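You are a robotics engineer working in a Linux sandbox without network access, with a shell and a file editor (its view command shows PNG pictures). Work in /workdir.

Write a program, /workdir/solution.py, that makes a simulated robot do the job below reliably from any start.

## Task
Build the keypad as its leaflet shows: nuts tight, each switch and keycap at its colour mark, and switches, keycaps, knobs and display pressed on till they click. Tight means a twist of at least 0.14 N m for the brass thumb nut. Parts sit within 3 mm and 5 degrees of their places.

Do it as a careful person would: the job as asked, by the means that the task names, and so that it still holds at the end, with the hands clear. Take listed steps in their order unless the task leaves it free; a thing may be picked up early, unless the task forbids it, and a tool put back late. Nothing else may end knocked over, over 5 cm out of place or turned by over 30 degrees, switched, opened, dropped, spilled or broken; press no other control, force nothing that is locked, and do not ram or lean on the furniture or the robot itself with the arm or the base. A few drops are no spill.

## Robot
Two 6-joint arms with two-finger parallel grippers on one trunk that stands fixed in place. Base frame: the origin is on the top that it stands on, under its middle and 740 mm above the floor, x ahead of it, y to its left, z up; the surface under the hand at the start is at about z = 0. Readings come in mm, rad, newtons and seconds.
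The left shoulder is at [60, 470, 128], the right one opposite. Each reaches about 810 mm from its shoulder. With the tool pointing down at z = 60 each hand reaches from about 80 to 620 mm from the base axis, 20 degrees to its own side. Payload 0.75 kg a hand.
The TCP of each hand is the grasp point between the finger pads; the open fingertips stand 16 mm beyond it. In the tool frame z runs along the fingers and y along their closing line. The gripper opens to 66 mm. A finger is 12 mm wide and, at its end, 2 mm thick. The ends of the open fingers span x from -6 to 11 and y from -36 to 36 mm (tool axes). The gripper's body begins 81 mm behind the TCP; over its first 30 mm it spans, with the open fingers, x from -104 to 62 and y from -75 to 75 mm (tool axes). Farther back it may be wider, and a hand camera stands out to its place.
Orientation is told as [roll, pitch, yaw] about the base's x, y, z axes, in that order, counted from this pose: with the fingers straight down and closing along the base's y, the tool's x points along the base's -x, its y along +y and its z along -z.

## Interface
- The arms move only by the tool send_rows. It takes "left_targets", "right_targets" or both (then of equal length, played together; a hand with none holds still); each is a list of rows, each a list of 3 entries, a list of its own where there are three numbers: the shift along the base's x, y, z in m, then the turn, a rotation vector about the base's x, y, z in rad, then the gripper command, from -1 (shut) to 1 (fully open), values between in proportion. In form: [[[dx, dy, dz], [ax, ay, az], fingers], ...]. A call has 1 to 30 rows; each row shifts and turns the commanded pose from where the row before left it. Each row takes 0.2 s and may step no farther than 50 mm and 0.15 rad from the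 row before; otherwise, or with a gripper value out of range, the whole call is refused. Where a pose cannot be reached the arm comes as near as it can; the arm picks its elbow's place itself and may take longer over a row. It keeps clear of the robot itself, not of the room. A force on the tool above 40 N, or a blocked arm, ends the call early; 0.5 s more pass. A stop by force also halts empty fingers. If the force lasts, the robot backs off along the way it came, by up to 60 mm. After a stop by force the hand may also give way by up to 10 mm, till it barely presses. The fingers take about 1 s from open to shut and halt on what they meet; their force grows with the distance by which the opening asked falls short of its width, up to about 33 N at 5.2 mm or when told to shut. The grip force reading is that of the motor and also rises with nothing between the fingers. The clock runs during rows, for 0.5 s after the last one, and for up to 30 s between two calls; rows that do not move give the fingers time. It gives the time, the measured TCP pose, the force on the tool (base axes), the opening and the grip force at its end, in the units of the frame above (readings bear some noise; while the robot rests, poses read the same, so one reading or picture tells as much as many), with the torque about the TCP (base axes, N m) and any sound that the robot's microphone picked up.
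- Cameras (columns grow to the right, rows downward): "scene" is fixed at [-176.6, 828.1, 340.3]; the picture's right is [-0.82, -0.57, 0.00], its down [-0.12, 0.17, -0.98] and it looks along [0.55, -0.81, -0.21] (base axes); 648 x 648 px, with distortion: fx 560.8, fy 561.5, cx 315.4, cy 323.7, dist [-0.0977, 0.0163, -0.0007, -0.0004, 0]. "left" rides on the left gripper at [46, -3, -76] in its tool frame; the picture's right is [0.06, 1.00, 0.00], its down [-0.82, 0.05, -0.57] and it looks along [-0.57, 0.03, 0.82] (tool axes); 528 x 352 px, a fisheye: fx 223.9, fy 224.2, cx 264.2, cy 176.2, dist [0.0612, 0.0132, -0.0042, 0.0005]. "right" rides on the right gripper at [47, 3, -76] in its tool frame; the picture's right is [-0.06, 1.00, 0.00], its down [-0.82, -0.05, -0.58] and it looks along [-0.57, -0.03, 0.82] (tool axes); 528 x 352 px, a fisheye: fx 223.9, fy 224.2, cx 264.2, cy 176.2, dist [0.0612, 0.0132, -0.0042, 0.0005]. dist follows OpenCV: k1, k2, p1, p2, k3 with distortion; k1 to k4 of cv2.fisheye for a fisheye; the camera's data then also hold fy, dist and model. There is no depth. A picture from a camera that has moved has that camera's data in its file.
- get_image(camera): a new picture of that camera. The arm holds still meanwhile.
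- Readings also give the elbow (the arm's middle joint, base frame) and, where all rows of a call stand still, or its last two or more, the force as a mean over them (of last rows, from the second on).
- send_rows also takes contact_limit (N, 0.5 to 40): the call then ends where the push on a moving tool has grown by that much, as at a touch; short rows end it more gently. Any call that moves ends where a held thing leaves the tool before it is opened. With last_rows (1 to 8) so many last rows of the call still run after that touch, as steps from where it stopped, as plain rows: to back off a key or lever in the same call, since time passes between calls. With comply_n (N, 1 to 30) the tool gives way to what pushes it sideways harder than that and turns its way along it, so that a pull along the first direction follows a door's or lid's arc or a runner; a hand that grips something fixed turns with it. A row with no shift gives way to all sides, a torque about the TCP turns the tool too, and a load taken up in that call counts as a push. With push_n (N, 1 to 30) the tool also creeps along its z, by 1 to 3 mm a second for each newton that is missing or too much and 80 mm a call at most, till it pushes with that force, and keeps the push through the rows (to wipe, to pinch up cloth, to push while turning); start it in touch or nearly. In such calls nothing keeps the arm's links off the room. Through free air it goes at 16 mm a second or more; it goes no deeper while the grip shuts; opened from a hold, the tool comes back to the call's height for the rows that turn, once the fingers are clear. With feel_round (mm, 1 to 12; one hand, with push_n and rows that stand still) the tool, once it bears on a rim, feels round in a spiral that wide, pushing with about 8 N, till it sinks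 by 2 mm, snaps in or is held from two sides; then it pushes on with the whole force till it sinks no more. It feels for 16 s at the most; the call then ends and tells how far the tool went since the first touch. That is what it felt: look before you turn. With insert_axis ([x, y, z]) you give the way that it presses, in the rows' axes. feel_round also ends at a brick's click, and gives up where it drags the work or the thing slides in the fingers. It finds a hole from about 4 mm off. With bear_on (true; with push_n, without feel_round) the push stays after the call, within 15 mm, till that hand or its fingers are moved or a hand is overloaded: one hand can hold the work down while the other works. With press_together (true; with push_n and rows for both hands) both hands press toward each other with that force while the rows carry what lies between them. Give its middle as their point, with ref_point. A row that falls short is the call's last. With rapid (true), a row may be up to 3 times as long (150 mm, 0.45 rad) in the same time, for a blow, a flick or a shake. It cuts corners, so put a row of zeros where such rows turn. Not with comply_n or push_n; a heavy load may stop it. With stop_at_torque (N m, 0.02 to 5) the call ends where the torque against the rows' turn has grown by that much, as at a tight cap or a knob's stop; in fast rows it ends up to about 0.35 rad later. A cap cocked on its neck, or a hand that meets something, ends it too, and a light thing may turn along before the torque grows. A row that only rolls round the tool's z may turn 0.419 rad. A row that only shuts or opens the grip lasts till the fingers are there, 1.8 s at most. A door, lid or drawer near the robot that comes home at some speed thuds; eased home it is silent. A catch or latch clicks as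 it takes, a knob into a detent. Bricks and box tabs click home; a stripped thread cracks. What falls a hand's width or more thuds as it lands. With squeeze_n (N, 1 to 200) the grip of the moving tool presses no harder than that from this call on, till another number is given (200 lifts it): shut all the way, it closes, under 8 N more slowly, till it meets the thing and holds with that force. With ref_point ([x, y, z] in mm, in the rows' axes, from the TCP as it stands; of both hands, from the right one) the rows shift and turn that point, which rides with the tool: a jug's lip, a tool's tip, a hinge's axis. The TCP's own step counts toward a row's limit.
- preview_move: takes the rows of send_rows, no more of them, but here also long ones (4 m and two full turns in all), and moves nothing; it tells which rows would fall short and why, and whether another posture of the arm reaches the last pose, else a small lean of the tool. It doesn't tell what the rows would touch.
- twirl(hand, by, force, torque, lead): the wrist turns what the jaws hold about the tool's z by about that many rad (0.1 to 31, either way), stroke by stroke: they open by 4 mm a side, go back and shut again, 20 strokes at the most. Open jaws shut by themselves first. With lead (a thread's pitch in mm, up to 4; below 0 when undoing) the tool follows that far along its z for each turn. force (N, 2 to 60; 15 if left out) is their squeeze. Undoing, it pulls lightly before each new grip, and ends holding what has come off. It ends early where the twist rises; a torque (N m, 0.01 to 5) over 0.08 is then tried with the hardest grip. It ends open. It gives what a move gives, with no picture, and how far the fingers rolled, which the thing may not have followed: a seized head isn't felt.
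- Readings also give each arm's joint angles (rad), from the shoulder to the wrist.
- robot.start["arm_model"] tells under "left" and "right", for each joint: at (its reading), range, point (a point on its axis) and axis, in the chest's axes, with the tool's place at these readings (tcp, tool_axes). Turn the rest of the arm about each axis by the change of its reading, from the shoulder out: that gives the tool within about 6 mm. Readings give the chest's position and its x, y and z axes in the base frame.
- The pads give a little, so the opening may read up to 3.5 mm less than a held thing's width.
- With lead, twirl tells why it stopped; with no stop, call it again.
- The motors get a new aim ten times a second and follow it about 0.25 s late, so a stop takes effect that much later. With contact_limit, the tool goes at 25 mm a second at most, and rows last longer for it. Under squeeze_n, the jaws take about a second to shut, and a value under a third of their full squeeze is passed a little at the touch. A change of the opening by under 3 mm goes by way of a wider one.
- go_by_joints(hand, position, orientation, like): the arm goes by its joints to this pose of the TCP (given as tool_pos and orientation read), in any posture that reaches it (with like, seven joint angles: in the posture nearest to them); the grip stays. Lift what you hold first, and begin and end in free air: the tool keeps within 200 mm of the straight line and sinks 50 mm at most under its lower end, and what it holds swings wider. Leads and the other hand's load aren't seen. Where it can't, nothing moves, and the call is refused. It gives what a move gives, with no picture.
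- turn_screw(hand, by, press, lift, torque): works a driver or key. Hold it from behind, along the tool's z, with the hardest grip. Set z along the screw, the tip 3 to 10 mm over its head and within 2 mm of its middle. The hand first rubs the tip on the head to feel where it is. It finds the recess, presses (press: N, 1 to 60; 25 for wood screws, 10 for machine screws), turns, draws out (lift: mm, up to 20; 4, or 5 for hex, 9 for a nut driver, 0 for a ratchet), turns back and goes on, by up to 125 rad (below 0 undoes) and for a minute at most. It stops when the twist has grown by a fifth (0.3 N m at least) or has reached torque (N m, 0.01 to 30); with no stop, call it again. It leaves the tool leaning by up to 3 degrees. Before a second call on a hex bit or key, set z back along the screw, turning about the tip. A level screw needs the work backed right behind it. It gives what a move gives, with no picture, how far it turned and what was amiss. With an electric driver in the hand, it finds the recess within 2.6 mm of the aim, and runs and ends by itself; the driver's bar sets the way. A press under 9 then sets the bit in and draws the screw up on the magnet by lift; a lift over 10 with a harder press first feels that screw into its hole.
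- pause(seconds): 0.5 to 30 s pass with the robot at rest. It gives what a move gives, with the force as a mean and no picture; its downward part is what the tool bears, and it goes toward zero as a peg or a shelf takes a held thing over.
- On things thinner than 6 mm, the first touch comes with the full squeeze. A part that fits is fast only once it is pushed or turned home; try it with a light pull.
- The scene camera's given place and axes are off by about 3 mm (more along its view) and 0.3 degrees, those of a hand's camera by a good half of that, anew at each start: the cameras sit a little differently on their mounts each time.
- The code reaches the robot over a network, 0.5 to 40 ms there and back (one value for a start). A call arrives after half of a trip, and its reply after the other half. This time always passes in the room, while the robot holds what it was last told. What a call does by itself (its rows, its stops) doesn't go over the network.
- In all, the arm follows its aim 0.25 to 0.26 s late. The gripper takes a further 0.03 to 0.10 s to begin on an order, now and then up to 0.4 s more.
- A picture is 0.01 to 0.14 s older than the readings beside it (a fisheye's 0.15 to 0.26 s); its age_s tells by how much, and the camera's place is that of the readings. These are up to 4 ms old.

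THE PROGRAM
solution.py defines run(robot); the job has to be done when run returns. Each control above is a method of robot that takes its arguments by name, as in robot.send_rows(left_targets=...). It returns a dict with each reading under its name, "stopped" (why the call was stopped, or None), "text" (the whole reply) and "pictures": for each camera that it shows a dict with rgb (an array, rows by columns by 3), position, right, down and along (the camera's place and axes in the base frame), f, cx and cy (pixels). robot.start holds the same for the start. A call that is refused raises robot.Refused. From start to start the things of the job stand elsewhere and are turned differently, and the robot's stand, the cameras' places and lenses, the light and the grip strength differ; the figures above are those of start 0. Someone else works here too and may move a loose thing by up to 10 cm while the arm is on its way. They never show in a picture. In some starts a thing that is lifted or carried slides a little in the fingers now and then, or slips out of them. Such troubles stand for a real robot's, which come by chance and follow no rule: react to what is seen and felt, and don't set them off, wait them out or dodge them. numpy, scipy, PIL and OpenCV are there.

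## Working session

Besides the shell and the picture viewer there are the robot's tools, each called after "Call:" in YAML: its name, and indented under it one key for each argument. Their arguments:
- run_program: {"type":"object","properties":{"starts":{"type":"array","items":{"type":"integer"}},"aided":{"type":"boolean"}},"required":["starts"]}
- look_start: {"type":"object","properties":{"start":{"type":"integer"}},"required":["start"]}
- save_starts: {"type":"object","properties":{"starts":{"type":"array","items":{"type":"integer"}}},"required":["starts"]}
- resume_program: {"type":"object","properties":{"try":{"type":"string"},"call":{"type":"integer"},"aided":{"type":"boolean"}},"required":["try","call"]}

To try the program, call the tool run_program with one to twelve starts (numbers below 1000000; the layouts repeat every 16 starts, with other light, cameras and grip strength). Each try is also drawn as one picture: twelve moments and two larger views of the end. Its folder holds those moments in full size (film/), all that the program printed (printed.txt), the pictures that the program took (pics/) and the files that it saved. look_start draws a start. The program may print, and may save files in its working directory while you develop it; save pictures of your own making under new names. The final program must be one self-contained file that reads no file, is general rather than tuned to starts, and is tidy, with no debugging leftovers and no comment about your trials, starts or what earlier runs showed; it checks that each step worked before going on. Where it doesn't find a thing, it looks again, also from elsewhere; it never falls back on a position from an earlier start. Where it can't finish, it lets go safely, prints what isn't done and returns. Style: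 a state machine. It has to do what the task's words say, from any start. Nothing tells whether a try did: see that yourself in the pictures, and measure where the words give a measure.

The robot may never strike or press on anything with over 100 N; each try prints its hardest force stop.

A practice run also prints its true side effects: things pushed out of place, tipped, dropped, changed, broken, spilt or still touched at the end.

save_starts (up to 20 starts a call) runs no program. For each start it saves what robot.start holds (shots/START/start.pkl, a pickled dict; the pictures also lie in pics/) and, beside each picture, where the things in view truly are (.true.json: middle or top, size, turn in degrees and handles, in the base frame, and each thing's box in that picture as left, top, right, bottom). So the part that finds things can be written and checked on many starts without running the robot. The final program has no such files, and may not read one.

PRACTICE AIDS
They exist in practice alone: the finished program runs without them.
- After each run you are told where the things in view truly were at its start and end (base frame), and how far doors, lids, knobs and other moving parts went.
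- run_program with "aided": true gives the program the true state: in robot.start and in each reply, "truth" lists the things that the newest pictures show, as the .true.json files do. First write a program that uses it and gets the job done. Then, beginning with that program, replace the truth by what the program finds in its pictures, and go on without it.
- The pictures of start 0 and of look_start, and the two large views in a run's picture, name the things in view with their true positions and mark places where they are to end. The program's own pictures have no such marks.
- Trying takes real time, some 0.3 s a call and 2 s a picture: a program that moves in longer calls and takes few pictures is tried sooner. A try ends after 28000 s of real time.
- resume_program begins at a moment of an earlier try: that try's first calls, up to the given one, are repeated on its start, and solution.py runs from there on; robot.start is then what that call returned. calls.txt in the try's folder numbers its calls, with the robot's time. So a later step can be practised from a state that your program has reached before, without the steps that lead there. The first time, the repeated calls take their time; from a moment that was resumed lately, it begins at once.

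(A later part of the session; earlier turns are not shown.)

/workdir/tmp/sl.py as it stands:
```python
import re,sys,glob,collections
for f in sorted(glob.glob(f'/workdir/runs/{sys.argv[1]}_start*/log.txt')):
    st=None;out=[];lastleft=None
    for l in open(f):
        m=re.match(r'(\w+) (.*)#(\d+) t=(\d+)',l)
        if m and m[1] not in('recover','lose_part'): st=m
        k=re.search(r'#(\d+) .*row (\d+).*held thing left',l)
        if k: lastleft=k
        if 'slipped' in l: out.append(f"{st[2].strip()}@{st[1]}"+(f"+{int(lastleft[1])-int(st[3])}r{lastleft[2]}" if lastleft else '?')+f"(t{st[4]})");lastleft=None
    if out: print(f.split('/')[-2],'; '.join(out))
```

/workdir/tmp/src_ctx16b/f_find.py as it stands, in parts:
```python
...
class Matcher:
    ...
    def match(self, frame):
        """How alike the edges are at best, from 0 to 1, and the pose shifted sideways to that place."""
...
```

Call:
run_program:
  starts: [144,145,146,147,148,149,151,152,155,156,157,158]
  aided: true

```text
start 144: the program ran to its end; ended at 3082 s after 1627 calls; force stops 1, the hardest at 45 N; side effects: none; picture: runs/034_start144/film.png
truly, at the start (base frame, mm): keypad case middle [257.0, 10.0, 20.0], turned -90.0 degrees; keypad circuit board middle [464.0, 153.0, 17.0], turned 87.0 degrees; damper frame middle [329.0, 290.0, 22.0], turned -90.0 degrees; switch plate middle [392.0, 290.0, 21.0], turned -90.0 degrees; brass thumb nut middle [365.0, -165.0, 15.0], turned -90.0 degrees; brass thumb nut middle [365.0, -217.0, 15.0], turned -90.0 degrees; red key switch middle [136.0, -331.0, 7.0], turned -86.0 degrees; brown key switch middle [166.0, -148.0, 7.0], turned 0.0 degrees; blue key switch middle [208.0, -363.0, 15.0], turned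 -7.0 degrees; white key switch middle [222.0, -270.0, 15.0], turned -177.0 degrees; green key switch middle [253.0, -343.0, 15.0], turned -90.0 degrees; yellow key switch middle [124.0, -172.0, 7.0], turned -45.0 degrees; red keycap middle [284.0, -199.0, 13.0], turned 176.0 degrees; brown keycap middle [296.0, -340.0, 13.0], turned -124.0 degrees; blue keycap middle [307.0, -250.0, 13.0], turned -90.0 degrees; white keycap middle [323.0, -445.0, 5.0], turned 9.0 degrees
truly, at the end (base frame, mm): keypad case middle [310.0, -16.0, 20.0], turned -32.0 degrees; keypad circuit board middle [310.0, -18.0, 29.0], turned -32.0 degrees; switch plate middle [302.0, -29.0, 26.0], turned -32.0 degrees; brass thumb nut middle [366.0, -69.0, 33.0], turned -3.0 degrees; brass thumb nut middle [238.0, 12.0, 33.0], turned 160.0 degrees; brown key switch middle [278.0, -13.0, 29.0], turned -32.0 degrees; white key switch middle [310.0, -33.0, 29.0], turned 148.0 degrees; green key switch middle [292.0, -88.0, 15.0], turned -135.0 degrees; yellow key switch middle [342.0, -53.0, 29.0], turned -123.0 degrees; red keycap middle [262.0, -3.0, 38.0], turned 57.0 degrees; brown keycap middle [278.0, -13.0, 38.0], turned -32.0 degrees; blue keycap middle [294.0, -23.0, 38.0], turned 57.0 degrees; white keycap middle [364.0, -52.0, 34.0], turned -161.0 degrees; green keycap middle [311.0, -153.0, 13.0], turned -90.0 degrees; yellow keycap middle [345.0, -305.0, 13.0], turned -107.0 degrees; encoder knob middle [365.0, -269.0, 16.0], turned -90.0 degrees

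start 145: the program ran to its end; ended at 2809 s after 1553 calls; force stops 0; side effects: none; picture: runs/034_start145/film.png
truly, at the start (base frame, mm): keypad case middle [347.0, -48.0, 20.0], turned -7.0 degrees; keypad circuit board middle [250.0, 273.0, 29.0], turned -90.0 degrees; damper frame middle [331.0, 273.0, 22.0], turned -90.0 degrees; switch plate middle [394.0, 273.0, 21.0], turned -90.0 degrees; brass thumb nut middle [432.0, -208.0, 15.0], turned 145.0 degrees; brass thumb nut middle [388.0, -248.0, 15.0], turned 25.0 degrees; red key switch middle [276.0, -328.0, 15.0], turned 142.0 degrees; brown key switch middle [237.0, -167.0, 15.0], turned 10.0 degrees; blue key switch middle [96.0, -301.0, 7.0], turned -165.0 degrees; white key switch middle [215.0, -279.0, 15.0], turned -101.0 degrees; green key switch middle [99.0, -360.0, 7.0], turned 45.0 degrees; yellow key switch middle [207.0, -200.0, 15.0], turned -48.0 degrees; red keycap middle [323.0, -228.0, 13.0], turned 2.0 degrees; brown keycap middle [309.0, -364.0, 13.0], turned -90.0 degrees; blue keycap middle [309.0, -267.0, 13.0], turned -90.0 degrees; white keycap middle [355.0, -489.0, 5.0], turned 80.0 degrees
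truly, at the end (base frame, mm): keypad case middle [310.0, -16.0, 20.0], turned -25.0 degrees; keypad circuit board middle [309.0, -17.0, 29.0], turned -25.0 degrees; damper frame middle [304.0, -29.0, 23.0], turned -24.0 degrees; switch plate middle [304.0, -30.0, 26.0], turned -25.0 degrees; brass thumb nut middle [373.0, -61.0, 33.0], turned -132.0 degrees; brass thumb nut middle [235.0, 2.0, 33.0], turned -71.0 degrees; red key switch middle [260.0, -9.0, 29.0], turned -115.0 degrees; brown key switch middle [278.0, -17.0, 29.0], turned 156.0 degrees; blue key switch middle [295.0, -25.0, 29.0], turned -115.0 degrees; white key switch middle [312.0, -33.0, 29.0], turned 155.0 degrees; green key switch middle [83.0, -402.0, 7.0], turned -33.0 degrees; yellow key switch middle [347.0, -49.0, 29.0], turned -25.0 degrees; red keycap middle [260.0, -9.0, 38.0], turned 155.0 degrees; brown keycap middle [278.0, -17.0, 38.0], turned 65.0 degrees; blue keycap middle [295.0, -25.0, 38.0], turned 65.0 degrees; white keycap middle [312.0, -33.0, 38.0], turned 65.0 degrees

start 146: the program ran to its end; ended at 2769 s after 1473 calls; force stops 0; side effects: none; picture: runs/034_start146/film.png
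truly, at the start (base frame, mm): keypad case middle [275.0, 1.0, 20.0], turned -88.0 degrees; keypad circuit board middle [256.0, 281.0, 29.0], turned -88.0 degrees; damper frame middle [337.0, 284.0, 22.0], turned -88.0 degrees; switch plate middle [401.0, 286.0, 21.0], turned -88.0 degrees; brass thumb nut middle [405.0, -168.0, 15.0], turned 97.0 degrees; brass thumb nut middle [391.0, -222.0, 15.0], turned -88.0 degrees; red key switch middle [229.0, -314.0, 15.0], turned 103.0 degrees; brown key switch middle [176.0, -125.0, 7.0], turned 34.0 degrees; blue key switch middle [41.0, -315.0, 7.0], turned -144.0 degrees; white key switch middle [87.0, -187.0, 7.0], turned -8.0 degrees; green key switch middle [284.0, -352.0, 15.0], turned -88.0 degrees; yellow key switch middle [198.0, -198.0, 7.0], turned 116.0 degrees; red keycap middle [320.0, -170.0, 13.0], turned -101.0 degrees; brown keycap middle [338.0, -354.0, 13.0], turned -88.0 degrees; blue keycap middle [301.0, -269.0, 13.0], turned -39.0 degrees; white keycap middle [215.0, -483.0, 5.0], turned -72.0 degrees
truly, at the end (base frame, mm): keypad case middle [319.0, -17.0, 20.0], turned -34.0 degrees; keypad circuit board middle [318.0, -18.0, 29.0], turned -34.0 degrees; switch plate middle [310.0, -29.0, 26.0], turned -34.0 degrees; brass thumb nut middle [374.0, -72.0, 33.0], turned 162.0 degrees; brass thumb nut middle [247.0, 13.0, 33.0], turned 155.0 degrees; brown key switch middle [286.0, -13.0, 29.0], turned 146.0 degrees; red keycap middle [271.0, -2.0, 38.0], turned -34.0 degrees; brown keycap middle [286.0, -13.0, 38.0], turned -124.0 degrees; blue keycap middle [302.0, -24.0, 38.0], turned 56.0 degrees; white keycap middle [318.0, -34.0, 38.0], turned 146.0 degrees; green keycap middle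 [334.0, -45.0, 38.0], turned -34.0 degrees; yellow keycap middle [350.0, -55.0, 38.0], turned -124.0 degrees; encoder knob middle [239.0, 52.0, 36.0], turned 148.0 degrees; encoder knob middle [412.0, -64.0, 36.0], turned 146.0 degrees; display module middle [327.0, -5.0, 26.0], turned -34.0 degrees; red trackball ball middle [297.0, 534.0, 24.0], turned -3.0 degrees

start 147: the program ran to its end; ended at 3096 s after 1717 calls; force stops 0; side effects: none; picture: runs/034_start147/film.png
truly, at the start (base frame, mm): keypad case middle [427.0, 59.0, 20.0], turned -77.0 degrees; keypad circuit board middle [248.0, 290.0, 29.0], turned -90.0 degrees; damper frame middle [329.0, 290.0, 22.0], turned -90.0 degrees; switch plate middle [392.0, 290.0, 21.0], turned -90.0 degrees; brass thumb nut middle [388.0, -111.0, 15.0], turned 173.0 degrees; brass thumb nut middle [431.0, -200.0, 15.0], turned 64.0 degrees; red key switch middle [267.0, -272.0, 15.0], turned -69.0 degrees; brown key switch middle [234.0, -145.0, 15.0], turned -156.0 degrees; blue key switch middle [253.0, -390.0, 15.0], turned -90.0 degrees; white key switch middle [220.0, -242.0, 15.0], turned -159.0 degrees; green key switch middle [186.0, -335.0, 15.0], turned 176.0 degrees; yellow key switch middle [245.0, -190.0, 15.0], turned 17.0 degrees; red keycap middle [307.0, -201.0, 13.0], turned -90.0 degrees; brown keycap middle [331.0, -355.0, 13.0], turned -91.0 degrees; blue keycap middle [307.0, -250.0, 13.0], turned -90.0 degrees; white keycap middle [288.0, -424.0, 11.0], turned 165.0 degrees
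truly, at the end (base frame, mm): keypad case middle [317.0, -18.0, 20.0], turned -29.0 degrees; keypad circuit board middle [317.0, -20.0, 29.0], turned -29.0 degrees; switch plate middle [310.0, -31.0, 25.0], turned -29.0 degrees; brass thumb nut middle [244.0, 5.0, 33.0], turned 68.0 degrees; brass thumb nut middle [377.0, -68.0, 33.0], turned 63.0 degrees; green key switch middle [335.0, -45.0, 29.0], turned 151.0 degrees; yellow key switch middle [352.0, -54.0, 29.0], turned -29.0 degrees; red keycap middle [268.0, -8.0, 38.0], turned 61.0 degrees; brown keycap middle [285.0, -17.0, 38.0], turned 61.0 degrees; blue keycap middle [302.0, -26.0, 38.0], turned 61.0 degrees; white keycap middle [318.0, -35.0, 38.0], turned 151.0 degrees; green keycap middle [343.0, -30.0, 31.0], turned -119.0 degrees; yellow keycap middle [352.0, -54.0, 38.0], turned -119.0 degrees; encoder knob middle [233.0, 43.0, 36.0], turned 13.0 degrees; encoder knob middle [415.0, -58.0, 36.0], turned -118.0 degrees; display module middle [325.0, -6.0, 27.0], turned -29.0 degrees

start 148: the program ran to its end; ended at 2780 s after 1459 calls; force stops 0; side effects: none; picture: runs/034_start148/film.png
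truly, at the start (base frame, mm): keypad case middle [289.0, 9.0, 19.0], turned -5.0 degrees; keypad circuit board middle [279.0, 287.0, 29.0], turned -92.0 degrees; damper frame middle [360.0, 284.0, 22.0], turned -92.0 degrees; switch plate middle [423.0, 282.0, 21.0], turned -92.0 degrees; brass thumb nut middle [417.0, -147.0, 15.0], turned 44.0 degrees; brass thumb nut middle [377.0, -224.0, 15.0], turned -92.0 degrees; red key switch middle [235.0, -301.0, 15.0], turned -6.0 degrees; brown key switch middle [221.0, -156.0, 15.0], turned -142.0 degrees; blue key switch middle [212.0, -400.0, 15.0], turned -20.0 degrees; white key switch middle [180.0, -230.0, 7.0], turned -12.0 degrees; green key switch middle [184.0, -349.0, 8.0], turned 97.0 degrees; yellow key switch middle [203.0, -194.0, 15.0], turned -149.0 degrees; red keycap middle [320.0, -206.0, 13.0], turned -92.0 degrees; brown keycap middle [314.0, -352.0, 13.0], turned -92.0 degrees; blue keycap middle [318.0, -255.0, 13.0], turned -92.0 degrees; white keycap middle [277.0, -382.0, 13.0], turned -102.0 degrees
truly, at the end (base frame, mm): keypad case middle [326.0, -57.0, 20.0], turned -46.0 degrees; keypad circuit board middle [325.0, -58.0, 29.0], turned -46.0 degrees; switch plate middle [314.0, -68.0, 26.0], turned -45.0 degrees; brass thumb nut middle [262.0, -13.0, 33.0], turned -172.0 degrees; brass thumb nut middle [368.0, -122.0, 33.0], turned -38.0 degrees; red key switch middle [281.0, -33.0, 29.0], turned 135.0 degrees; red keycap middle [281.0, -33.0, 38.0], turned 134.0 degrees; brown keycap middle [295.0, -47.0, 38.0], turned 134.0 degrees; blue keycap middle [308.0, -60.0, 38.0], turned 44.0 degrees; white keycap middle [322.0, -74.0, 38.0], turned 134.0 degrees; green keycap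 middle [335.0, -88.0, 38.0], turned -135.0 degrees; yellow keycap middle [348.0, -101.0, 38.0], turned 44.0 degrees; encoder knob middle [262.0, 26.0, 36.0], turned 26.0 degrees; encoder knob middle [407.0, -123.0, 36.0], turned -91.0 degrees; display module middle [336.0, -47.0, 26.0], turned 134.0 degrees; mailer leaflet middle [639.0, 440.0, 133.0], turned -90.0 degrees

start 149: the program ran to its end; ended at 3105 s after 1607 calls; force stops 14, the hardest at 56 N; side effects: none; picture: runs/034_start149/film.png
truly, at the start (base frame, mm): keypad case middle [231.0, -15.0, 20.0], turned 152.0 degrees; keypad circuit board middle [198.0, 290.0, 29.0], turned -90.0 degrees; damper frame middle [279.0, 290.0, 22.0], turned -90.0 degrees; switch plate middle [342.0, 290.0, 21.0], turned -90.0 degrees; brass thumb nut middle [360.0, -168.0, 15.0], turned -109.0 degrees; brass thumb nut middle [411.0, -218.0, 15.0], turned -177.0 degrees; red key switch middle [203.0, -296.0, 15.0], turned -90.0 degrees; brown key switch middle [203.0, -155.0, 15.0], turned -90.0 degrees; blue key switch middle [221.0, -399.0, 15.0], turned 47.0 degrees; white key switch middle [180.0, -265.0, 15.0], turned 8.0 degrees; green key switch middle [195.0, -350.0, 15.0], turned 177.0 degrees; yellow key switch middle [238.0, -185.0, 15.0], turned -106.0 degrees; red keycap middle [298.0, -181.0, 13.0], turned 71.0 degrees; brown keycap middle [257.0, -347.0, 13.0], turned -90.0 degrees; blue keycap middle [257.0, -250.0, 13.0], turned -90.0 degrees; white keycap middle [285.0, -430.0, 9.0], turned -57.0 degrees
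truly, at the end (base frame, mm): keypad case middle [306.0, -214.0, 26.0], turned 74.0 degrees; keypad circuit board middle [308.0, -214.0, 36.0], turned 74.0 degrees; damper frame middle [321.0, -218.0, 30.0], turned 74.0 degrees; switch plate middle [321.0, -218.0, 32.0], turned 74.0 degrees; brass thumb nut middle [300.0, -291.0, 44.0], turned 7.0 degrees; brass thumb nut middle [341.0, -144.0, 39.0], turned 157.0 degrees; brown key switch middle [313.0, -246.0, 38.0], turned 74.0 degrees; blue key switch middle [318.0, -227.0, 37.0], turned -107.0 degrees; green key switch middle [329.0, -191.0, 34.0], turned -106.0 degrees; yellow key switch middle [334.0, -172.0, 33.0], turned 163.0 degrees; red keycap middle [308.0, -263.0, 47.0], turned -17.0 degrees; brown keycap middle [313.0, -245.0, 46.0], turned 73.0 degrees; blue keycap middle [257.0, -250.0, 13.0], turned -90.0 degrees; white keycap middle [324.0, -208.0, 44.0], turned 73.0 degrees; green keycap middle [254.0, -152.0, 13.0], turned -99.0 degrees; yellow keycap middle [257.0, -298.0, 13.0], turned -90.0 degrees

start 151: the program ran to its end; ended at 2969 s after 1454 calls; force stops 0; side effects: none; picture: runs/034_start151/film.png
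truly, at the start (base frame, mm): keypad case middle [257.0, 10.0, 20.0], turned -90.0 degrees; keypad circuit board middle [486.0, 79.0, 17.0], turned -98.0 degrees; damper frame middle [329.0, 290.0, 22.0], turned -90.0 degrees; switch plate middle [392.0, 290.0, 21.0], turned -90.0 degrees; brass thumb nut middle [348.0, -130.0, 15.0], turned 45.0 degrees; brass thumb nut middle [365.0, -217.0, 15.0], turned -90.0 degrees; red key switch middle [174.0, -260.0, 7.0], turned -178.0 degrees; brown key switch middle [99.0, -39.0, 7.0], turned -41.0 degrees; blue key switch middle [227.0, -411.0, 15.0], turned -160.0 degrees; white key switch middle [216.0, -240.0, 15.0], turned -13.0 degrees; green key switch middle [241.0, -332.0, 15.0], turned 64.0 degrees; yellow key switch middle [204.0, -164.0, 15.0], turned -136.0 degrees; red keycap middle [294.0, -209.0, 13.0], turned 35.0 degrees; brown keycap middle [326.0, -339.0, 13.0], turned 68.0 degrees; blue keycap middle [307.0, -250.0, 13.0], turned -90.0 degrees; white keycap middle [326.0, -398.0, 13.0], turned 178.0 degrees
truly, at the end (base frame, mm): keypad case middle [305.0, -21.0, 20.0], turned -34.0 degrees; keypad circuit board middle [304.0, -21.0, 29.0], turned -34.0 degrees; damper frame middle [297.0, -33.0, 23.0], turned -34.0 degrees; switch plate middle [296.0, -33.0, 26.0], turned -34.0 degrees; brass thumb nut middle [234.0, 9.0, 33.0], turned 15.0 degrees; brass thumb nut middle [360.0, -75.0, 33.0], turned -45.0 degrees; red key switch middle [257.0, -6.0, 29.0], turned -34.0 degrees; brown key switch middle [273.0, -16.0, 29.0], turned 146.0 degrees; blue key switch middle [289.0, -27.0, 29.0], turned -34.0 degrees; white key switch middle [306.0, -36.0, 33.0], turned -119.0 degrees; green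 key switch middle [320.0, -48.0, 29.0], turned -34.0 degrees; yellow key switch middle [336.0, -59.0, 29.0], turned 146.0 degrees; red keycap middle [257.0, -6.0, 38.0], turned 146.0 degrees; brown keycap middle [273.0, -16.0, 38.0], turned 146.0 degrees; blue keycap middle [289.0, -27.0, 38.0], turned 56.0 degrees; white keycap middle [326.0, -398.0, 13.0], turned 178.0 degrees

start 152: the program ran to its end; ended at 3070 s after 1707 calls; force stops 0; side effects: none; picture: runs/034_start152/film.png
truly, at the start (base frame, mm): keypad case middle [411.0, 25.0, 20.0], turned 91.0 degrees; keypad circuit board middle [248.0, 290.0, 29.0], turned -90.0 degrees; damper frame middle [329.0, 290.0, 22.0], turned -90.0 degrees; switch plate middle [393.0, 290.0, 21.0], turned -90.0 degrees; brass thumb nut middle [412.0, -149.0, 15.0], turned -32.0 degrees; brass thumb nut middle [389.0, -231.0, 15.0], turned -108.0 degrees; red key switch middle [241.0, -309.0, 15.0], turned -72.0 degrees; brown key switch middle [157.0, -57.0, 7.0], turned -66.0 degrees; blue key switch middle [206.0, -442.0, 7.0], turned -85.0 degrees; white key switch middle [271.0, -253.0, 15.0], turned 30.0 degrees; green key switch middle [250.0, -389.0, 15.0], turned 136.0 degrees; yellow key switch middle [218.0, -160.0, 15.0], turned -57.0 degrees; red keycap middle [287.0, -189.0, 13.0], turned 65.0 degrees; brown keycap middle [307.0, -347.0, 13.0], turned -90.0 degrees; blue keycap middle [341.0, -247.0, 13.0], turned 102.0 degrees; white keycap middle [293.0, -419.0, 13.0], turned -55.0 degrees
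truly, at the end (base frame, mm): keypad case middle [312.0, -28.0, 20.0], turned 145.0 degrees; keypad circuit board middle [313.0, -26.0, 29.0], turned 145.0 degrees; switch plate middle [320.0, -15.0, 26.0], turned 145.0 degrees; brass thumb nut middle [383.0, -59.0, 33.0], turned 40.0 degrees; brass thumb nut middle [258.0, 28.0, 33.0], turned 138.0 degrees; brown key switch middle [344.0, -32.0, 29.0], turned 145.0 degrees; yellow key switch middle [281.0, 12.0, 29.0], turned -125.0 degrees; red keycap middle [359.0, -42.0, 38.0], turned -35.0 degrees; brown keycap middle [344.0, -32.0, 38.0], turned -126.0 degrees; blue keycap middle [328.0, -21.0, 38.0], turned 55.0 degrees; white keycap middle [312.0, -10.0, 38.0], turned 144.0 degrees; green keycap middle [297.0, 1.0, 38.0], turned 55.0 degrees; yellow keycap middle [281.0, 12.0, 38.0], turned 145.0 degrees; encoder knob middle [400.0, -278.0, 16.0], turned -157.0 degrees; encoder knob middle [377.0, -328.0, 16.0], turned 69.0 degrees; display module middle [304.0, -39.0, 26.0], turned -35.0 degrees

start 155: the program ran to its end; ended at 3091 s after 1555 calls; force stops 0; side effects: none; picture: runs/034_start155/film.png
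truly, at the start (base frame, mm): keypad case middle [402.0, -40.0, 20.0], turned -150.0 degrees; keypad circuit board middle [266.0, 287.0, 29.0], turned -90.0 degrees; damper frame middle [347.0, 287.0, 22.0], turned -90.0 degrees; switch plate middle [410.0, 287.0, 21.0], turned -90.0 degrees; brass thumb nut middle [384.0, -168.0, 15.0], turned -90.0 degrees; brass thumb nut middle [377.0, -229.0, 15.0], turned 76.0 degrees; red key switch middle [273.0, -299.0, 15.0], turned -90.0 degrees; brown key switch middle [100.0, -51.0, 7.0], turned -128.0 degrees; blue key switch middle [175.0, -382.0, 7.0], turned -3.0 degrees; white key switch middle [166.0, -185.0, 7.0], turned -78.0 degrees; green key switch middle [36.0, -263.0, 7.0], turned -17.0 degrees; yellow key switch middle [39.0, -140.0, 7.0], turned 6.0 degrees; red keycap middle [327.0, -204.0, 13.0], turned -90.0 degrees; brown keycap middle [307.0, -347.0, 13.0], turned 43.0 degrees; blue keycap middle [327.0, -253.0, 13.0], turned -90.0 degrees; white keycap middle [327.0, -398.0, 13.0], turned -90.0 degrees
truly, at the end (base frame, mm): keypad case middle [333.0, -19.0, 20.0], turned 142.0 degrees; keypad circuit board middle [334.0, -18.0, 29.0], turned 142.0 degrees; damper frame middle [342.0, -8.0, 23.0], turned 142.0 degrees; switch plate middle [343.0, -7.0, 26.0], turned 142.0 degrees; brass thumb nut middle [402.0, -54.0, 33.0], turned -16.0 degrees; brass thumb nut middle [282.0, 39.0, 33.0], turned -40.0 degrees; brown key switch middle [365.0, -25.0, 29.0], turned -128.0 degrees; blue key switch middle [350.0, -13.0, 29.0], turned -38.0 degrees; white key switch middle [335.0, -1.0, 29.0], turned 52.0 degrees; green key switch middle [320.0, 10.0, 29.0], turned 53.0 degrees; yellow key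 switch middle [305.0, 22.0, 29.0], turned -127.0 degrees; brown keycap middle [365.0, -25.0, 38.0], turned -39.0 degrees; blue keycap middle [350.0, -13.0, 38.0], turned -128.0 degrees; white keycap middle [335.0, -1.0, 38.0], turned 52.0 degrees; green keycap middle [320.0, 10.0, 38.0], turned 142.0 degrees; yellow keycap middle [265.0, 20.0, 26.0], turned 48.0 degrees

start 156: the program ran to its end; ended at 2981 s after 1572 calls; force stops 0; side effects: none; picture: runs/034_start156/film.png
truly, at the start (base frame, mm): keypad case middle [374.0, 2.0, 20.0], turned -10.0 degrees; keypad circuit board middle [248.0, 290.0, 29.0], turned -90.0 degrees; damper frame middle [329.0, 290.0, 22.0], turned -90.0 degrees; switch plate middle [392.0, 290.0, 21.0], turned -90.0 degrees; brass thumb nut middle [394.0, -149.0, 15.0], turned -34.0 degrees; brass thumb nut middle [363.0, -194.0, 15.0], turned -101.0 degrees; red key switch middle [211.0, -283.0, 15.0], turned 177.0 degrees; brown key switch middle [203.0, -132.0, 15.0], turned 27.0 degrees; blue key switch middle [232.0, -419.0, 15.0], turned -116.0 degrees; white key switch middle [200.0, -250.0, 15.0], turned -24.0 degrees; green key switch middle [209.0, -337.0, 15.0], turned -139.0 degrees; yellow key switch middle [173.0, -176.0, 8.0], turned 6.0 degrees; red keycap middle [307.0, -201.0, 13.0], turned -90.0 degrees; brown keycap middle [310.0, -337.0, 13.0], turned -10.0 degrees; blue keycap middle [307.0, -250.0, 13.0], turned -90.0 degrees; white keycap middle [342.0, -442.0, 5.0], turned 149.0 degrees
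truly, at the end (base frame, mm): keypad case middle [309.0, -9.0, 20.0], turned -30.0 degrees; keypad circuit board middle [308.0, -10.0, 29.0], turned -30.0 degrees; switch plate middle [301.0, -21.0, 26.0], turned -30.0 degrees; brass thumb nut middle [367.0, -60.0, 33.0], turned 30.0 degrees; brass thumb nut middle [235.0, 16.0, 33.0], turned 143.0 degrees; red key switch middle [260.0, 3.0, 29.0], turned -30.0 degrees; green key switch middle [326.0, -35.0, 29.0], turned 150.0 degrees; yellow key switch middle [342.0, -45.0, 29.0], turned 150.0 degrees; red keycap middle [260.0, 3.0, 38.0], turned 60.0 degrees; brown keycap middle [276.0, -7.0, 38.0], turned 60.0 degrees; blue keycap middle [293.0, -16.0, 38.0], turned -30.0 degrees; white keycap middle [309.0, -26.0, 38.0], turned 61.0 degrees; green keycap middle [363.0, -29.0, 30.0], turned -36.0 degrees; yellow keycap middle [342.0, -45.0, 38.0], turned -120.0 degrees; encoder knob middle [405.0, -50.0, 36.0], turned 105.0 degrees; encoder knob middle [225.0, 54.0, 36.0], turned -33.0 degrees

start 157: the program ran to its end; ended at 3069 s after 1660 calls; force stops 1, the hardest at 40 N; side effects: none; picture: runs/034_start157/film.png
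truly, at the start (base frame, mm): keypad case middle [204.0, -45.0, 19.0], turned -180.0 degrees; keypad circuit board middle [248.0, 290.0, 29.0], turned -90.0 degrees; damper frame middle [329.0, 290.0, 22.0], turned -90.0 degrees; switch plate middle [392.0, 290.0, 21.0], turned -90.0 degrees; brass thumb nut middle [356.0, -130.0, 15.0], turned 153.0 degrees; brass thumb nut middle [365.0, -217.0, 15.0], turned -90.0 degrees; red key switch middle [169.0, -303.0, 8.0], turned 102.0 degrees; brown key switch middle [261.0, -134.0, 15.0], turned 170.0 degrees; blue key switch middle [148.0, -361.0, 7.0], turned -177.0 degrees; white key switch middle [232.0, -248.0, 15.0], turned 27.0 degrees; green key switch middle [228.0, -371.0, 15.0], turned 144.0 degrees; yellow key switch middle [186.0, -179.0, 15.0], turned 111.0 degrees; red keycap middle [307.0, -201.0, 13.0], turned -90.0 degrees; brown keycap middle [283.0, -332.0, 13.0], turned 89.0 degrees; blue keycap middle [307.0, -250.0, 13.0], turned -90.0 degrees; white keycap middle [206.0, -469.0, 5.0], turned -64.0 degrees
truly, at the end (base frame, mm): keypad case middle [318.0, -16.0, 20.0], turned 157.0 degrees; keypad circuit board middle [319.0, -15.0, 29.0], turned 157.0 degrees; damper frame middle [323.0, -3.0, 23.0], turned 157.0 degrees; switch plate middle [323.0, -2.0, 26.0], turned 157.0 degrees; brass thumb nut middle [393.0, -32.0, 33.0], turned -152.0 degrees; brass thumb nut middle [254.0, 28.0, 33.0], turned -119.0 degrees; blue key switch middle [332.0, -6.0, 29.0], turned 66.0 degrees; white key switch middle [314.0, 1.0, 32.0], turned 157.0 degrees; green key switch middle [297.0, 9.0, 29.0], turned 156.0 degrees; yellow key switch middle [279.0, 17.0, 29.0], turned -23.0 degrees; red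 keycap middle [367.0, -21.0, 38.0], turned -113.0 degrees; brown keycap middle [349.0, -13.0, 38.0], turned 67.0 degrees; blue keycap middle [332.0, -6.0, 38.0], turned -114.0 degrees; white keycap middle [313.0, -1.0, 40.0], turned 67.0 degrees; green keycap middle [315.0, 47.0, 13.0], turned -113.0 degrees; yellow keycap middle [279.0, 17.0, 38.0], turned -114.0 degrees

start 158: the program ran to its end; ended at 3087 s after 1652 calls; force stops 0; side effects: none; picture: runs/034_start158/film.png
truly, at the start (base frame, mm): keypad case middle [282.0, -21.0, 19.0], turned 172.0 degrees; keypad circuit board middle [151.0, 175.0, 9.0], turned -90.0 degrees; damper frame middle [329.0, 290.0, 22.0], turned -90.0 degrees; switch plate middle [392.0, 290.0, 21.0], turned -90.0 degrees; brass thumb nut middle [400.0, -176.0, 15.0], turned -178.0 degrees; brass thumb nut middle [365.0, -217.0, 15.0], turned -90.0 degrees; red key switch middle [256.0, -278.0, 15.0], turned 14.0 degrees; brown key switch middle [168.0, -155.0, 8.0], turned 125.0 degrees; blue key switch middle [268.0, -383.0, 15.0], turned -50.0 degrees; white key switch middle [223.0, -249.0, 15.0], turned 19.0 degrees; green key switch middle [122.0, -358.0, 7.0], turned 54.0 degrees; yellow key switch middle [177.0, -215.0, 7.0], turned 161.0 degrees; red keycap middle [327.0, -187.0, 13.0], turned -2.0 degrees; brown keycap middle [307.0, -347.0, 13.0], turned -90.0 degrees; blue keycap middle [307.0, -250.0, 13.0], turned -90.0 degrees; white keycap middle [333.0, -381.0, 13.0], turned -114.0 degrees
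truly, at the end (base frame, mm): keypad case middle [319.0, -9.0, 20.0], turned 160.0 degrees; keypad circuit board middle [320.0, -8.0, 29.0], turned 160.0 degrees; switch plate middle [323.0, 5.0, 26.0], turned 160.0 degrees; brass thumb nut middle [253.0, 31.0, 33.0], turned 84.0 degrees; brass thumb nut middle [395.0, -22.0, 33.0], turned -68.0 degrees; brown key switch middle [350.0, -5.0, 29.0], turned 70.0 degrees; white key switch middle [314.0, 8.0, 29.0], turned 160.0 degrees; green key switch middle [296.0, 15.0, 29.0], turned 69.0 degrees; yellow key switch middle [279.0, 21.0, 29.0], turned 70.0 degrees; red keycap middle [368.0, -12.0, 38.0], turned -21.0 degrees; brown keycap middle [350.0, -5.0, 38.0], turned 159.0 degrees; blue keycap middle [332.0, 1.0, 38.0], turned -111.0 degrees; white keycap middle [314.0, 8.0, 38.0], turned -21.0 degrees; green keycap middle [320.0, 54.0, 13.0], turned 137.0 degrees; yellow keycap middle [270.0, 25.0, 37.0], turned 163.0 degrees; encoder knob middle [217.0, 15.0, 36.0], turned -13.0 degrees
```

```bash
cd /workdir; python3 tmp/sl.py 034; cat > tmp/ov.py <<'E'
import re,sys,glob
for f in sorted(glob.glob(f'/workdir/runs/{sys.argv[1]}_start*/log.txt')):
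    out=[];t=0;n=0
    for l in open(f):
        m=re.match(r'(\w+) (.*)#(\d+) t=(\d+)',l)
        if m: t,n=m[4],m[3]
        if l.startswith('trouble in'): out.append(f'#{n}/{t} '+re.sub(r'the |trouble in |is |right arm was stopped on its way','',l.strip())[:48])
        elif re.match('JOB|HEALED|GIVEUP|PULL|not done',l): out.append(l.strip()[:70].upper())
        elif l.startswith('DONE yellow switch') or l.startswith('DONE switch plate'): out.append(f'[{l[5:17]} {t}]')
    print(f.split('/')[-2],'; '.join(out).replace('held thing left tool','SLIP').replace('had to be searched for anew','SEARCH'),'\n')
E
python3 tmp/ov.py 034
```

```text
034_start144 brown switch@check_hold+1r9(t1224); green switch@align_part+9r4(t1435); red cap@check_hold+1r14(t2398); red cap@check_hold+1r10(t2664); white cap@align_part+5r9(t2874); white cap@align_part+1r10(t2935)
034_start145 green switch@pick_part+15r3(t1609)
034_start146 green switch@check_hold+1r13(t1091); brown cap@check_hold+1r8(t1455); white cap@align_part+1r12(t1968)
034_start147 circuit board@pick_board+10r1(t414); purple display@set_part_down+1r8(t1842)
034_start148 switch plate@lay_board+1r9(t401); green switch@align_part+5r4(t1509); red cap@check_hold+1r23(t1703); brown cap@check_hold+1r21(t1958)
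034_start149 brass nut@align_part+11r8(t635); brass nut@set_part_down+4r10(t836)
034_start151 blue switch@check_hold+1r11(t1217); white switch@align_part+3r13(t1350)
034_start152 damper@pick_board+7r3(t305); yellow switch@press_part+1r3(t1321); yellow switch@set_part_down+1r15(t1405)
034_start155 yellow switch@pick_part?(t1643); yellow cap@align_part+1r13(t2338)
034_start156 yellow switch@pick_part?(t1140); white cap@pick_part?(t1554); green cap@pick_part?(t1658)
034_start157 circuit board@lay_board+1r9(t273); circuit board@lay_board+1r12(t306); red switch@set_part_down+3r12(t1286); green switch@check_hold+1r18(t1650)
034_start158 green switch@check_hold+1r20(t1448); green switch@check_hold+1r13(t1571); green cap@check_hold+1r26(t2132)
034_start144 [switch plate 490]; #646/1224 check_hold: : stopped in row 9 (right hand): hel; #649/1229 lose_part: can't multiply sequence by non-int of; #761/1435 align_part: : stopped in row 4 (right hand): hel; #772/1459 lose_part: can't multiply sequence by non-int of; #794/1519 find_part: can't multiply sequence by non-int of; #807/1560 find_part: can't multiply sequence by non-int of; #855/1646 find_part: can't multiply sequence by non-int of; #903/1734 find_part: can't multiply sequence by non-int of; #951/1818 find_part: can't multiply sequence by non-int of; #999/1901 find_part: can't multiply sequence by non-int of; #1047/1984 find_part: can't multiply sequence by non-int of; #1095/2068 find_part: can't multiply sequence by non-int of; #1143/2152 find_part: can't multiply sequence by non-int of; #1191/2234 find_part: can't multiply sequence by non-int of; GIVEUP GREEN SWITCH; [yellow switc 2360]; #1283/2398 check_hold: : stopped in row 14 (right hand): he; #1286/2403 lose_part: can't multiply sequence by non-int of; #1413/2664 check_hold: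 : stopped in row 10 (right hand): he; #1416/2669 lose_part: can't multiply sequence by non-int of; #1523/2874 align_part: : stopped in row 9 (right hand): hel; #1530/2886 lose_part: can't multiply sequence by non-int of; #1556/2935 align_part: : stopped in row 10 (right hand): he; #1559/2940 lose_part: can't multiply sequence by non-int of; #1576/2971 pick_part: : stopped in row 12 (right hand): for; #1592/3006 pick_part: fingers missed white cap; #1612/3049 pick_part: fingers missed white cap; NOT DONE: GREEN SWITCH, WHITE CAP, GREEN CAP, YELLOW CAP, PURPLE DISPL 

034_start145 [switch plate 348]; #287/540 find_part: brass nut not where it had been; #314/605 find_part: can't multiply sequence by non-int of; #618/1176 find_part: right hand cannot look at [ 106. -355; #626/1187 find_part: can't multiply sequence by non-int of; #676/1289 find_part: : out of reach; #681/1296 find_part: can't multiply sequence by non-int of; #731/1391 find_part: right hand cannot look at [ 104. -355; #735/1394 find_part: can't multiply sequence by non-int of; #785/1492 find_part: : out of reach; #794/1502 find_part: can't multiply sequence by non-int of; #852/1609 pick_part: green switch no longer in hand; #868/1640 lose_part: : out of reach; #878/1655 find_part: can't multiply sequence by non-int of; #928/1747 find_part: can't multiply sequence by non-int of; GIVEUP GREEN SWITCH; [yellow switc 1888]; JOB T=2386 UNDONE ['GREEN SWITCH', 'GREEN CAP'] DEFICIT 0; PULL WHITE CAP [-1, -1, 1, 1] T=2421; HEALED T=2421 UNDONE ['GREEN SWITCH', 'GREEN CAP'] DEFICIT 0; PULL WHITE CAP [-1, -1, 1, 1] T=2455; HEALED T=2455 UNDONE ['GREEN SWITCH', 'GREEN CAP'] DEFICIT 0; PULL RED CAP [-1, -1, 1, 1] T=2498; HEALED T=2498 UNDONE ['GREEN SWITCH', 'GREEN CAP'] DEFICIT 0; PULL WHITE CAP [-1] T=2533; HEALED T=2572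 UNDONE ['GREEN SWITCH', 'GREEN CAP'] DEFICIT 0; PULL BROWN CAP [-1, -1, 1, 1] T=2616; HEALED T=2616 UNDONE ['GREEN SWITCH', 'GREEN CAP'] DEFICIT 0; PULL RED CAP [-1, -1, 1, 1, -1] T=2651; HEALED T=2687 UNDONE ['GREEN SWITCH', 'GREEN CAP'] DEFICIT 0; PULL BROWN CAP [-1, -1, 1, 1] T=2724; HEALED T=2724 UNDONE ['GREEN SWITCH', 'GREEN CAP'] DEFICIT 0; PULL BROWN CAP [-1] T=2762; HEALED T=2798 UNDONE ['GREEN SWITCH', 'GREEN CAP'] DEFICIT 0; NOT DONE: GREEN SWITCH, GREEN CAP 

034_start146 [switch plate 390]; #585/1091 check_hold: : stopped in row 13 (right hand): he; #588/1097 lose_part: can't multiply sequence by non-int of; [yellow switc 1359]; #766/1455 check_hold: : stopped in row 8 (right hand): hel; #769/1460 lose_part: can't multiply sequence by non-int of; #783/1490 find_part: can't multiply sequence by non-int of; #802/1549 find_part: can't multiply sequence by non-int of; #1009/1968 align_part: : stopped in row 12 (right hand): he; #1012/1974 lose_part: can't multiply sequence by non-int of; JOB T=2440 UNDONE [] DEFICIT 0; PULL BROWN CAP [-1, -1, 1, 1] T=2478; HEALED T=2478 UNDONE [] DEFICIT 0; PULL BLUE CAP [-1, -1, 1, 1, -1] T=2509; HEALED T=2554 UNDONE [] DEFICIT 0; PULL BROWN CAP [-1] T=2591; #1358/2592 press_again: brown cap popped out; HEALED T=2679 UNDONE [] DEFICIT 0; PULL GREEN CAP [-1, -1, 1, 1, -1] T=2723; HEALED T=2762 UNDONE [] DEFICIT 0 

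034_start147 #223/414 pick_board: circuit board no longer in hand; [switch plate 553]; [yellow switc 1379]; #993/1842 set_part_down: : stopped in row 8 (right hand): ; #996/1847 lose_part: can't multiply sequence by non-int of; JOB T=2125 UNDONE [] DEFICIT 0; PULL GREEN CAP [-1, 1, -1] T=2172; #1179/2180 take_back: green cap not home; #1185/2189 find_part: can't multiply sequence by non-int of; #1233/2271 find_part: can't multiply sequence by non-int of; #1281/2350 find_part: can't multiply sequence by non-int of; #1329/2429 find_part: can't multiply sequence by non-int of; #1377/2512 find_part: can't multiply sequence by non-int of; #1425/2592 find_part: can't multiply sequence by non-int of; #1473/2675 find_part: can't multiply sequence by non-int of; #1521/2760 find_part: can't multiply sequence by non-int of; #1569/2840 find_part: can't multiply sequence by non-int of; #1617/2922 find_part: can't multiply sequence by non-int of; #1665/3003 find_part: can't multiply sequence by non-int of; NOT DONE: GREEN CAP 

034_start148 #216/401 lay_board: left arm was stopped on its way: stop; [switch plate 463]; #779/1509 align_part: : stopped in row 4 (right hand): hel; [yellow switc 1664]; #870/1703 check_hold: : stopped in row 23 (right hand): he; #986/1958 check_hold: : stopped in row 21 (right hand): he; #989/1965 lose_part: can't multiply sequence by non-int of; JOB T=2575 UNDONE [] DEFICIT 0; PULL WHITE CAP [-1] T=2605; #1391/2682 press_again: white cap popped out; HEALED T=2774 UNDONE [] DEFICIT 0 

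034_start149 [switch plate 380]; #323/625 start_nut: nut came down beside stud's middle; #332/635 align_part: : stopped in row 8 (right hand): hel; #345/659 lose_part: can't multiply sequence by non-int of; #355/683 find_part: can't multiply sequence by non-int of; #383/758 set_part_down: : stopped in row 8 (right hand): ; #389/774 set_part_down: : stopped in row 8 (right hand): ; #395/786 set_part_down: : stopped in row 8 (right hand): ; #401/798 set_part_down: : stopped in row 8 (right hand): ; #407/811 set_part_down: : stopped in row 8 (right hand): ; #413/823 set_part_down: : stopped in row 8 (right hand): ; #419/836 set_part_down: : stopped in row 10 (right hand):; #425/849 lose_part: can't multiply sequence by non-int of; GIVEUP BRASS NUT; #451/898 align_part: case was not where it had been; [yellow switc 1340]; #693/1361 pick_part: fingers missed red cap; #706/1392 find_part: red cap not where it had been; #726/1456 pick_part: : stopped in row 4 (right hand): forc; #744/1504 pick_part: : stopped in row 3 (right hand): forc; #759/1541 pick_part: : stopped in row 13 (right hand): for; #775/1582 pick_part: : stopped in row 3 (right hand): forc; #792/1623 pick_part: : stopped in row 10 (right hand): for; #806/1658 pick_part: : stopped in row 12 (right hand): for; #817/1684 pick_part: : stopped in row 12 (right hand): for; #896/1854 pick_part: : stopped in row 13 (right hand): for; #959/1972 find_part: can't multiply sequence by non-int of; #1006/2051 find_part: can't multiply sequence by non-int of; #1054/2132 find_part: can't multiply sequence by non-int of; #1102/2212 find_part: can't multiply sequence by non-int of; #1151/2300 find_part: can't multiply sequence by non-int of; #1199/2382 find_part: can't multiply sequence by non-int of; #1246/2460 find_part: can't multiply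 sequence by non-int of; #1294/2542 find_part: can't multiply sequence by non-int of; #1342/2625 find_part: can't multiply sequence by non-int of; #1389/2703 find_part: can't multiply sequence by non-int of; #1436/2781 find_part: can't multiply sequence by non-int of; #1484/2862 find_part: can't multiply sequence by non-int of; GIVEUP BLUE CAP; NOT DONE: BRASS NUT, BLUE CAP, GREEN CAP, YELLOW CAP, PURPLE DISPLAY,  

034_start151 [switch plate 528]; #621/1217 check_hold: : stopped in row 11 (right hand): he; #624/1222 lose_part: can't multiply sequence by non-int of; #684/1350 align_part: : stopped in row 13 (right hand): he; #689/1360 lose_part: can't multiply sequence by non-int of; #707/1403 find_part: white switch not where it had been; #725/1451 find_part: can't multiply sequence by non-int of; #757/1530 find_part: can't multiply sequence by non-int of; #770/1569 find_part: can't multiply sequence by non-int of; #791/1620 find_part: white switch not where it had been; #805/1662 find_part: can't multiply sequence by non-int of; #839/1760 find_part: can't multiply sequence by non-int of; #916/1919 find_part: can't multiply sequence by non-int of; #989/2072 find_part: can't multiply sequence by non-int of; #1063/2227 find_part: can't multiply sequence by non-int of; GIVEUP WHITE SWITCH; [yellow switc 2435]; JOB T=2962 UNDONE ['WHITE SWITCH', 'WHITE CAP'] DEFICIT 0; NOT DONE: WHITE SWITCH, WHITE CAP 

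034_start152 #162/305 pick_board: damper no longer in hand; [switch plate 402]; #702/1321 press_part: yellow switch did not go in; #726/1405 set_part_down: : stopped in row 15 (right hand):; #729/1411 lose_part: can't multiply sequence by non-int of; [yellow switc 1561]; [yellow switc 2042]; #1227/2258 press_again: green cap popped out; #1280/2337 take_back: green cap not home; #1382/2490 find_part: can't multiply sequence by non-int of; #1499/2702 press_again: yellow cap popped out; #1555/2786 take_back: yellow cap not home; #1561/2795 find_part: can't multiply sequence by non-int of; NOT DONE: GREY KNOB, GREY KNOB, A PART THAT POPPED OUT AND DID NOT CLI 

034_start155 [switch plate 648]; #837/1643 drop_it: let fall; [yellow switc 1900]; #1161/2338 align_part: : stopped in row 13 (right hand): he; #1164/2344 lose_part: can't multiply sequence by non-int of; #1179/2373 find_part: can't multiply sequence by non-int of; #1229/2466 find_part: can't multiply sequence by non-int of; #1283/2565 find_part: can't multiply sequence by non-int of; #1337/2664 find_part: can't multiply sequence by non-int of; #1397/2791 find_part: can't multiply sequence by non-int of; #1447/2884 find_part: can't multiply sequence by non-int of; #1501/2986 find_part: can't multiply sequence by non-int of; NOT DONE: YELLOW CAP, PURPLE DISPLAY, GREY KNOB, GREY KNOB 

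034_start156 [switch plate 344]; #587/1140 drop_it: let fall; #603/1178 lose_part: can't multiply sequence by non-int of; [yellow switc 1381]; #789/1554 drop_it: let fall; #802/1581 lose_part: can't multiply sequence by non-int of; #844/1658 drop_it: let fall; #858/1686 lose_part: can't multiply sequence by non-int of; #871/1710 find_part: can't multiply sequence by non-int of; #919/1796 find_part: can't multiply sequence by non-int of; #967/1878 find_part: can't multiply sequence by non-int of; #1015/1959 find_part: can't multiply sequence by non-int of; #1063/2041 find_part: can't multiply sequence by non-int of; #1111/2123 find_part: can't multiply sequence by non-int of; #1159/2205 find_part: can't multiply sequence by non-int of; #1207/2287 find_part: can't multiply sequence by non-int of; #1255/2370 find_part: can't multiply sequence by non-int of; #1303/2452 find_part: can't multiply sequence by non-int of; GIVEUP GREEN CAP; #1373/2583 press_part: yellow cap did not go in; #1388/2621 press_part: yellow cap did not go in; #1404/2661 press_part: yellow cap did not go in; JOB T=2974 UNDONE ['GREEN CAP'] DEFICIT 0; NOT DONE: GREEN CAP 

034_start157 #144/273 lay_board: left arm was stopped on its way: stop; #161/306 lay_board: left arm was stopped on its way: stop; #263/484 lay_board: switch plate did not go over studs; [switch plate 575]; #449/849 start_nut: nut came down beside stud's middle; #469/887 start_nut: nut came down beside stud's middle; #478/897 align_part: case was not where it had been; #670/1286 set_part_down: : stopped in row 12 (right hand):; #675/1298 lose_part: can't multiply sequence by non-int of; #855/1650 check_hold: : stopped in row 18 (right hand): he; #858/1657 lose_part: can't multiply sequence by non-int of; [yellow switc 1949]; JOB T=2582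 UNDONE [] DEFICIT 0; PULL GREEN CAP [-1, 1, -1] T=2616; HEALED T=2723 UNDONE [] DEFICIT 0; PULL WHITE CAP [-1] T=2764; #1563/2916 press_again: : stopped in row 22 (right hand): f; #1595/2968 take_back: green cap not home; NOT DONE: GREEN CAP, A PART THAT POPPED OUT AND DID NOT CLICK AGAIN 

034_start158 #139/262 lay_board: circuit board did not go over studs; #183/339 lay_board: circuit board did not go over studs; [switch plate 526]; #550/1018 find_part: can't multiply sequence by non-int of; #770/1448 check_hold: : stopped in row 20 (right hand): he; #773/1455 lose_part: can't multiply sequence by non-int of; #823/1571 check_hold: : stopped in row 13 (right hand): he; #826/1576 lose_part: can't multiply sequence by non-int of; [yellow switc 1837]; #1110/2132 check_hold: : stopped in row 26 (right hand): he; JOB T=2632 UNDONE [] DEFICIT 0; PULL YELLOW CAP [-1, 1, -1] T=2672; #1485/2821 press_again: green cap popped out; #1544/2917 take_back: green cap not home; #1602/3012 press_again: blue cap popped out; NOT DONE: BLUE CAP, GREEN CAP, A PART THAT POPPED OUT AND DID NOT CLIC 
```

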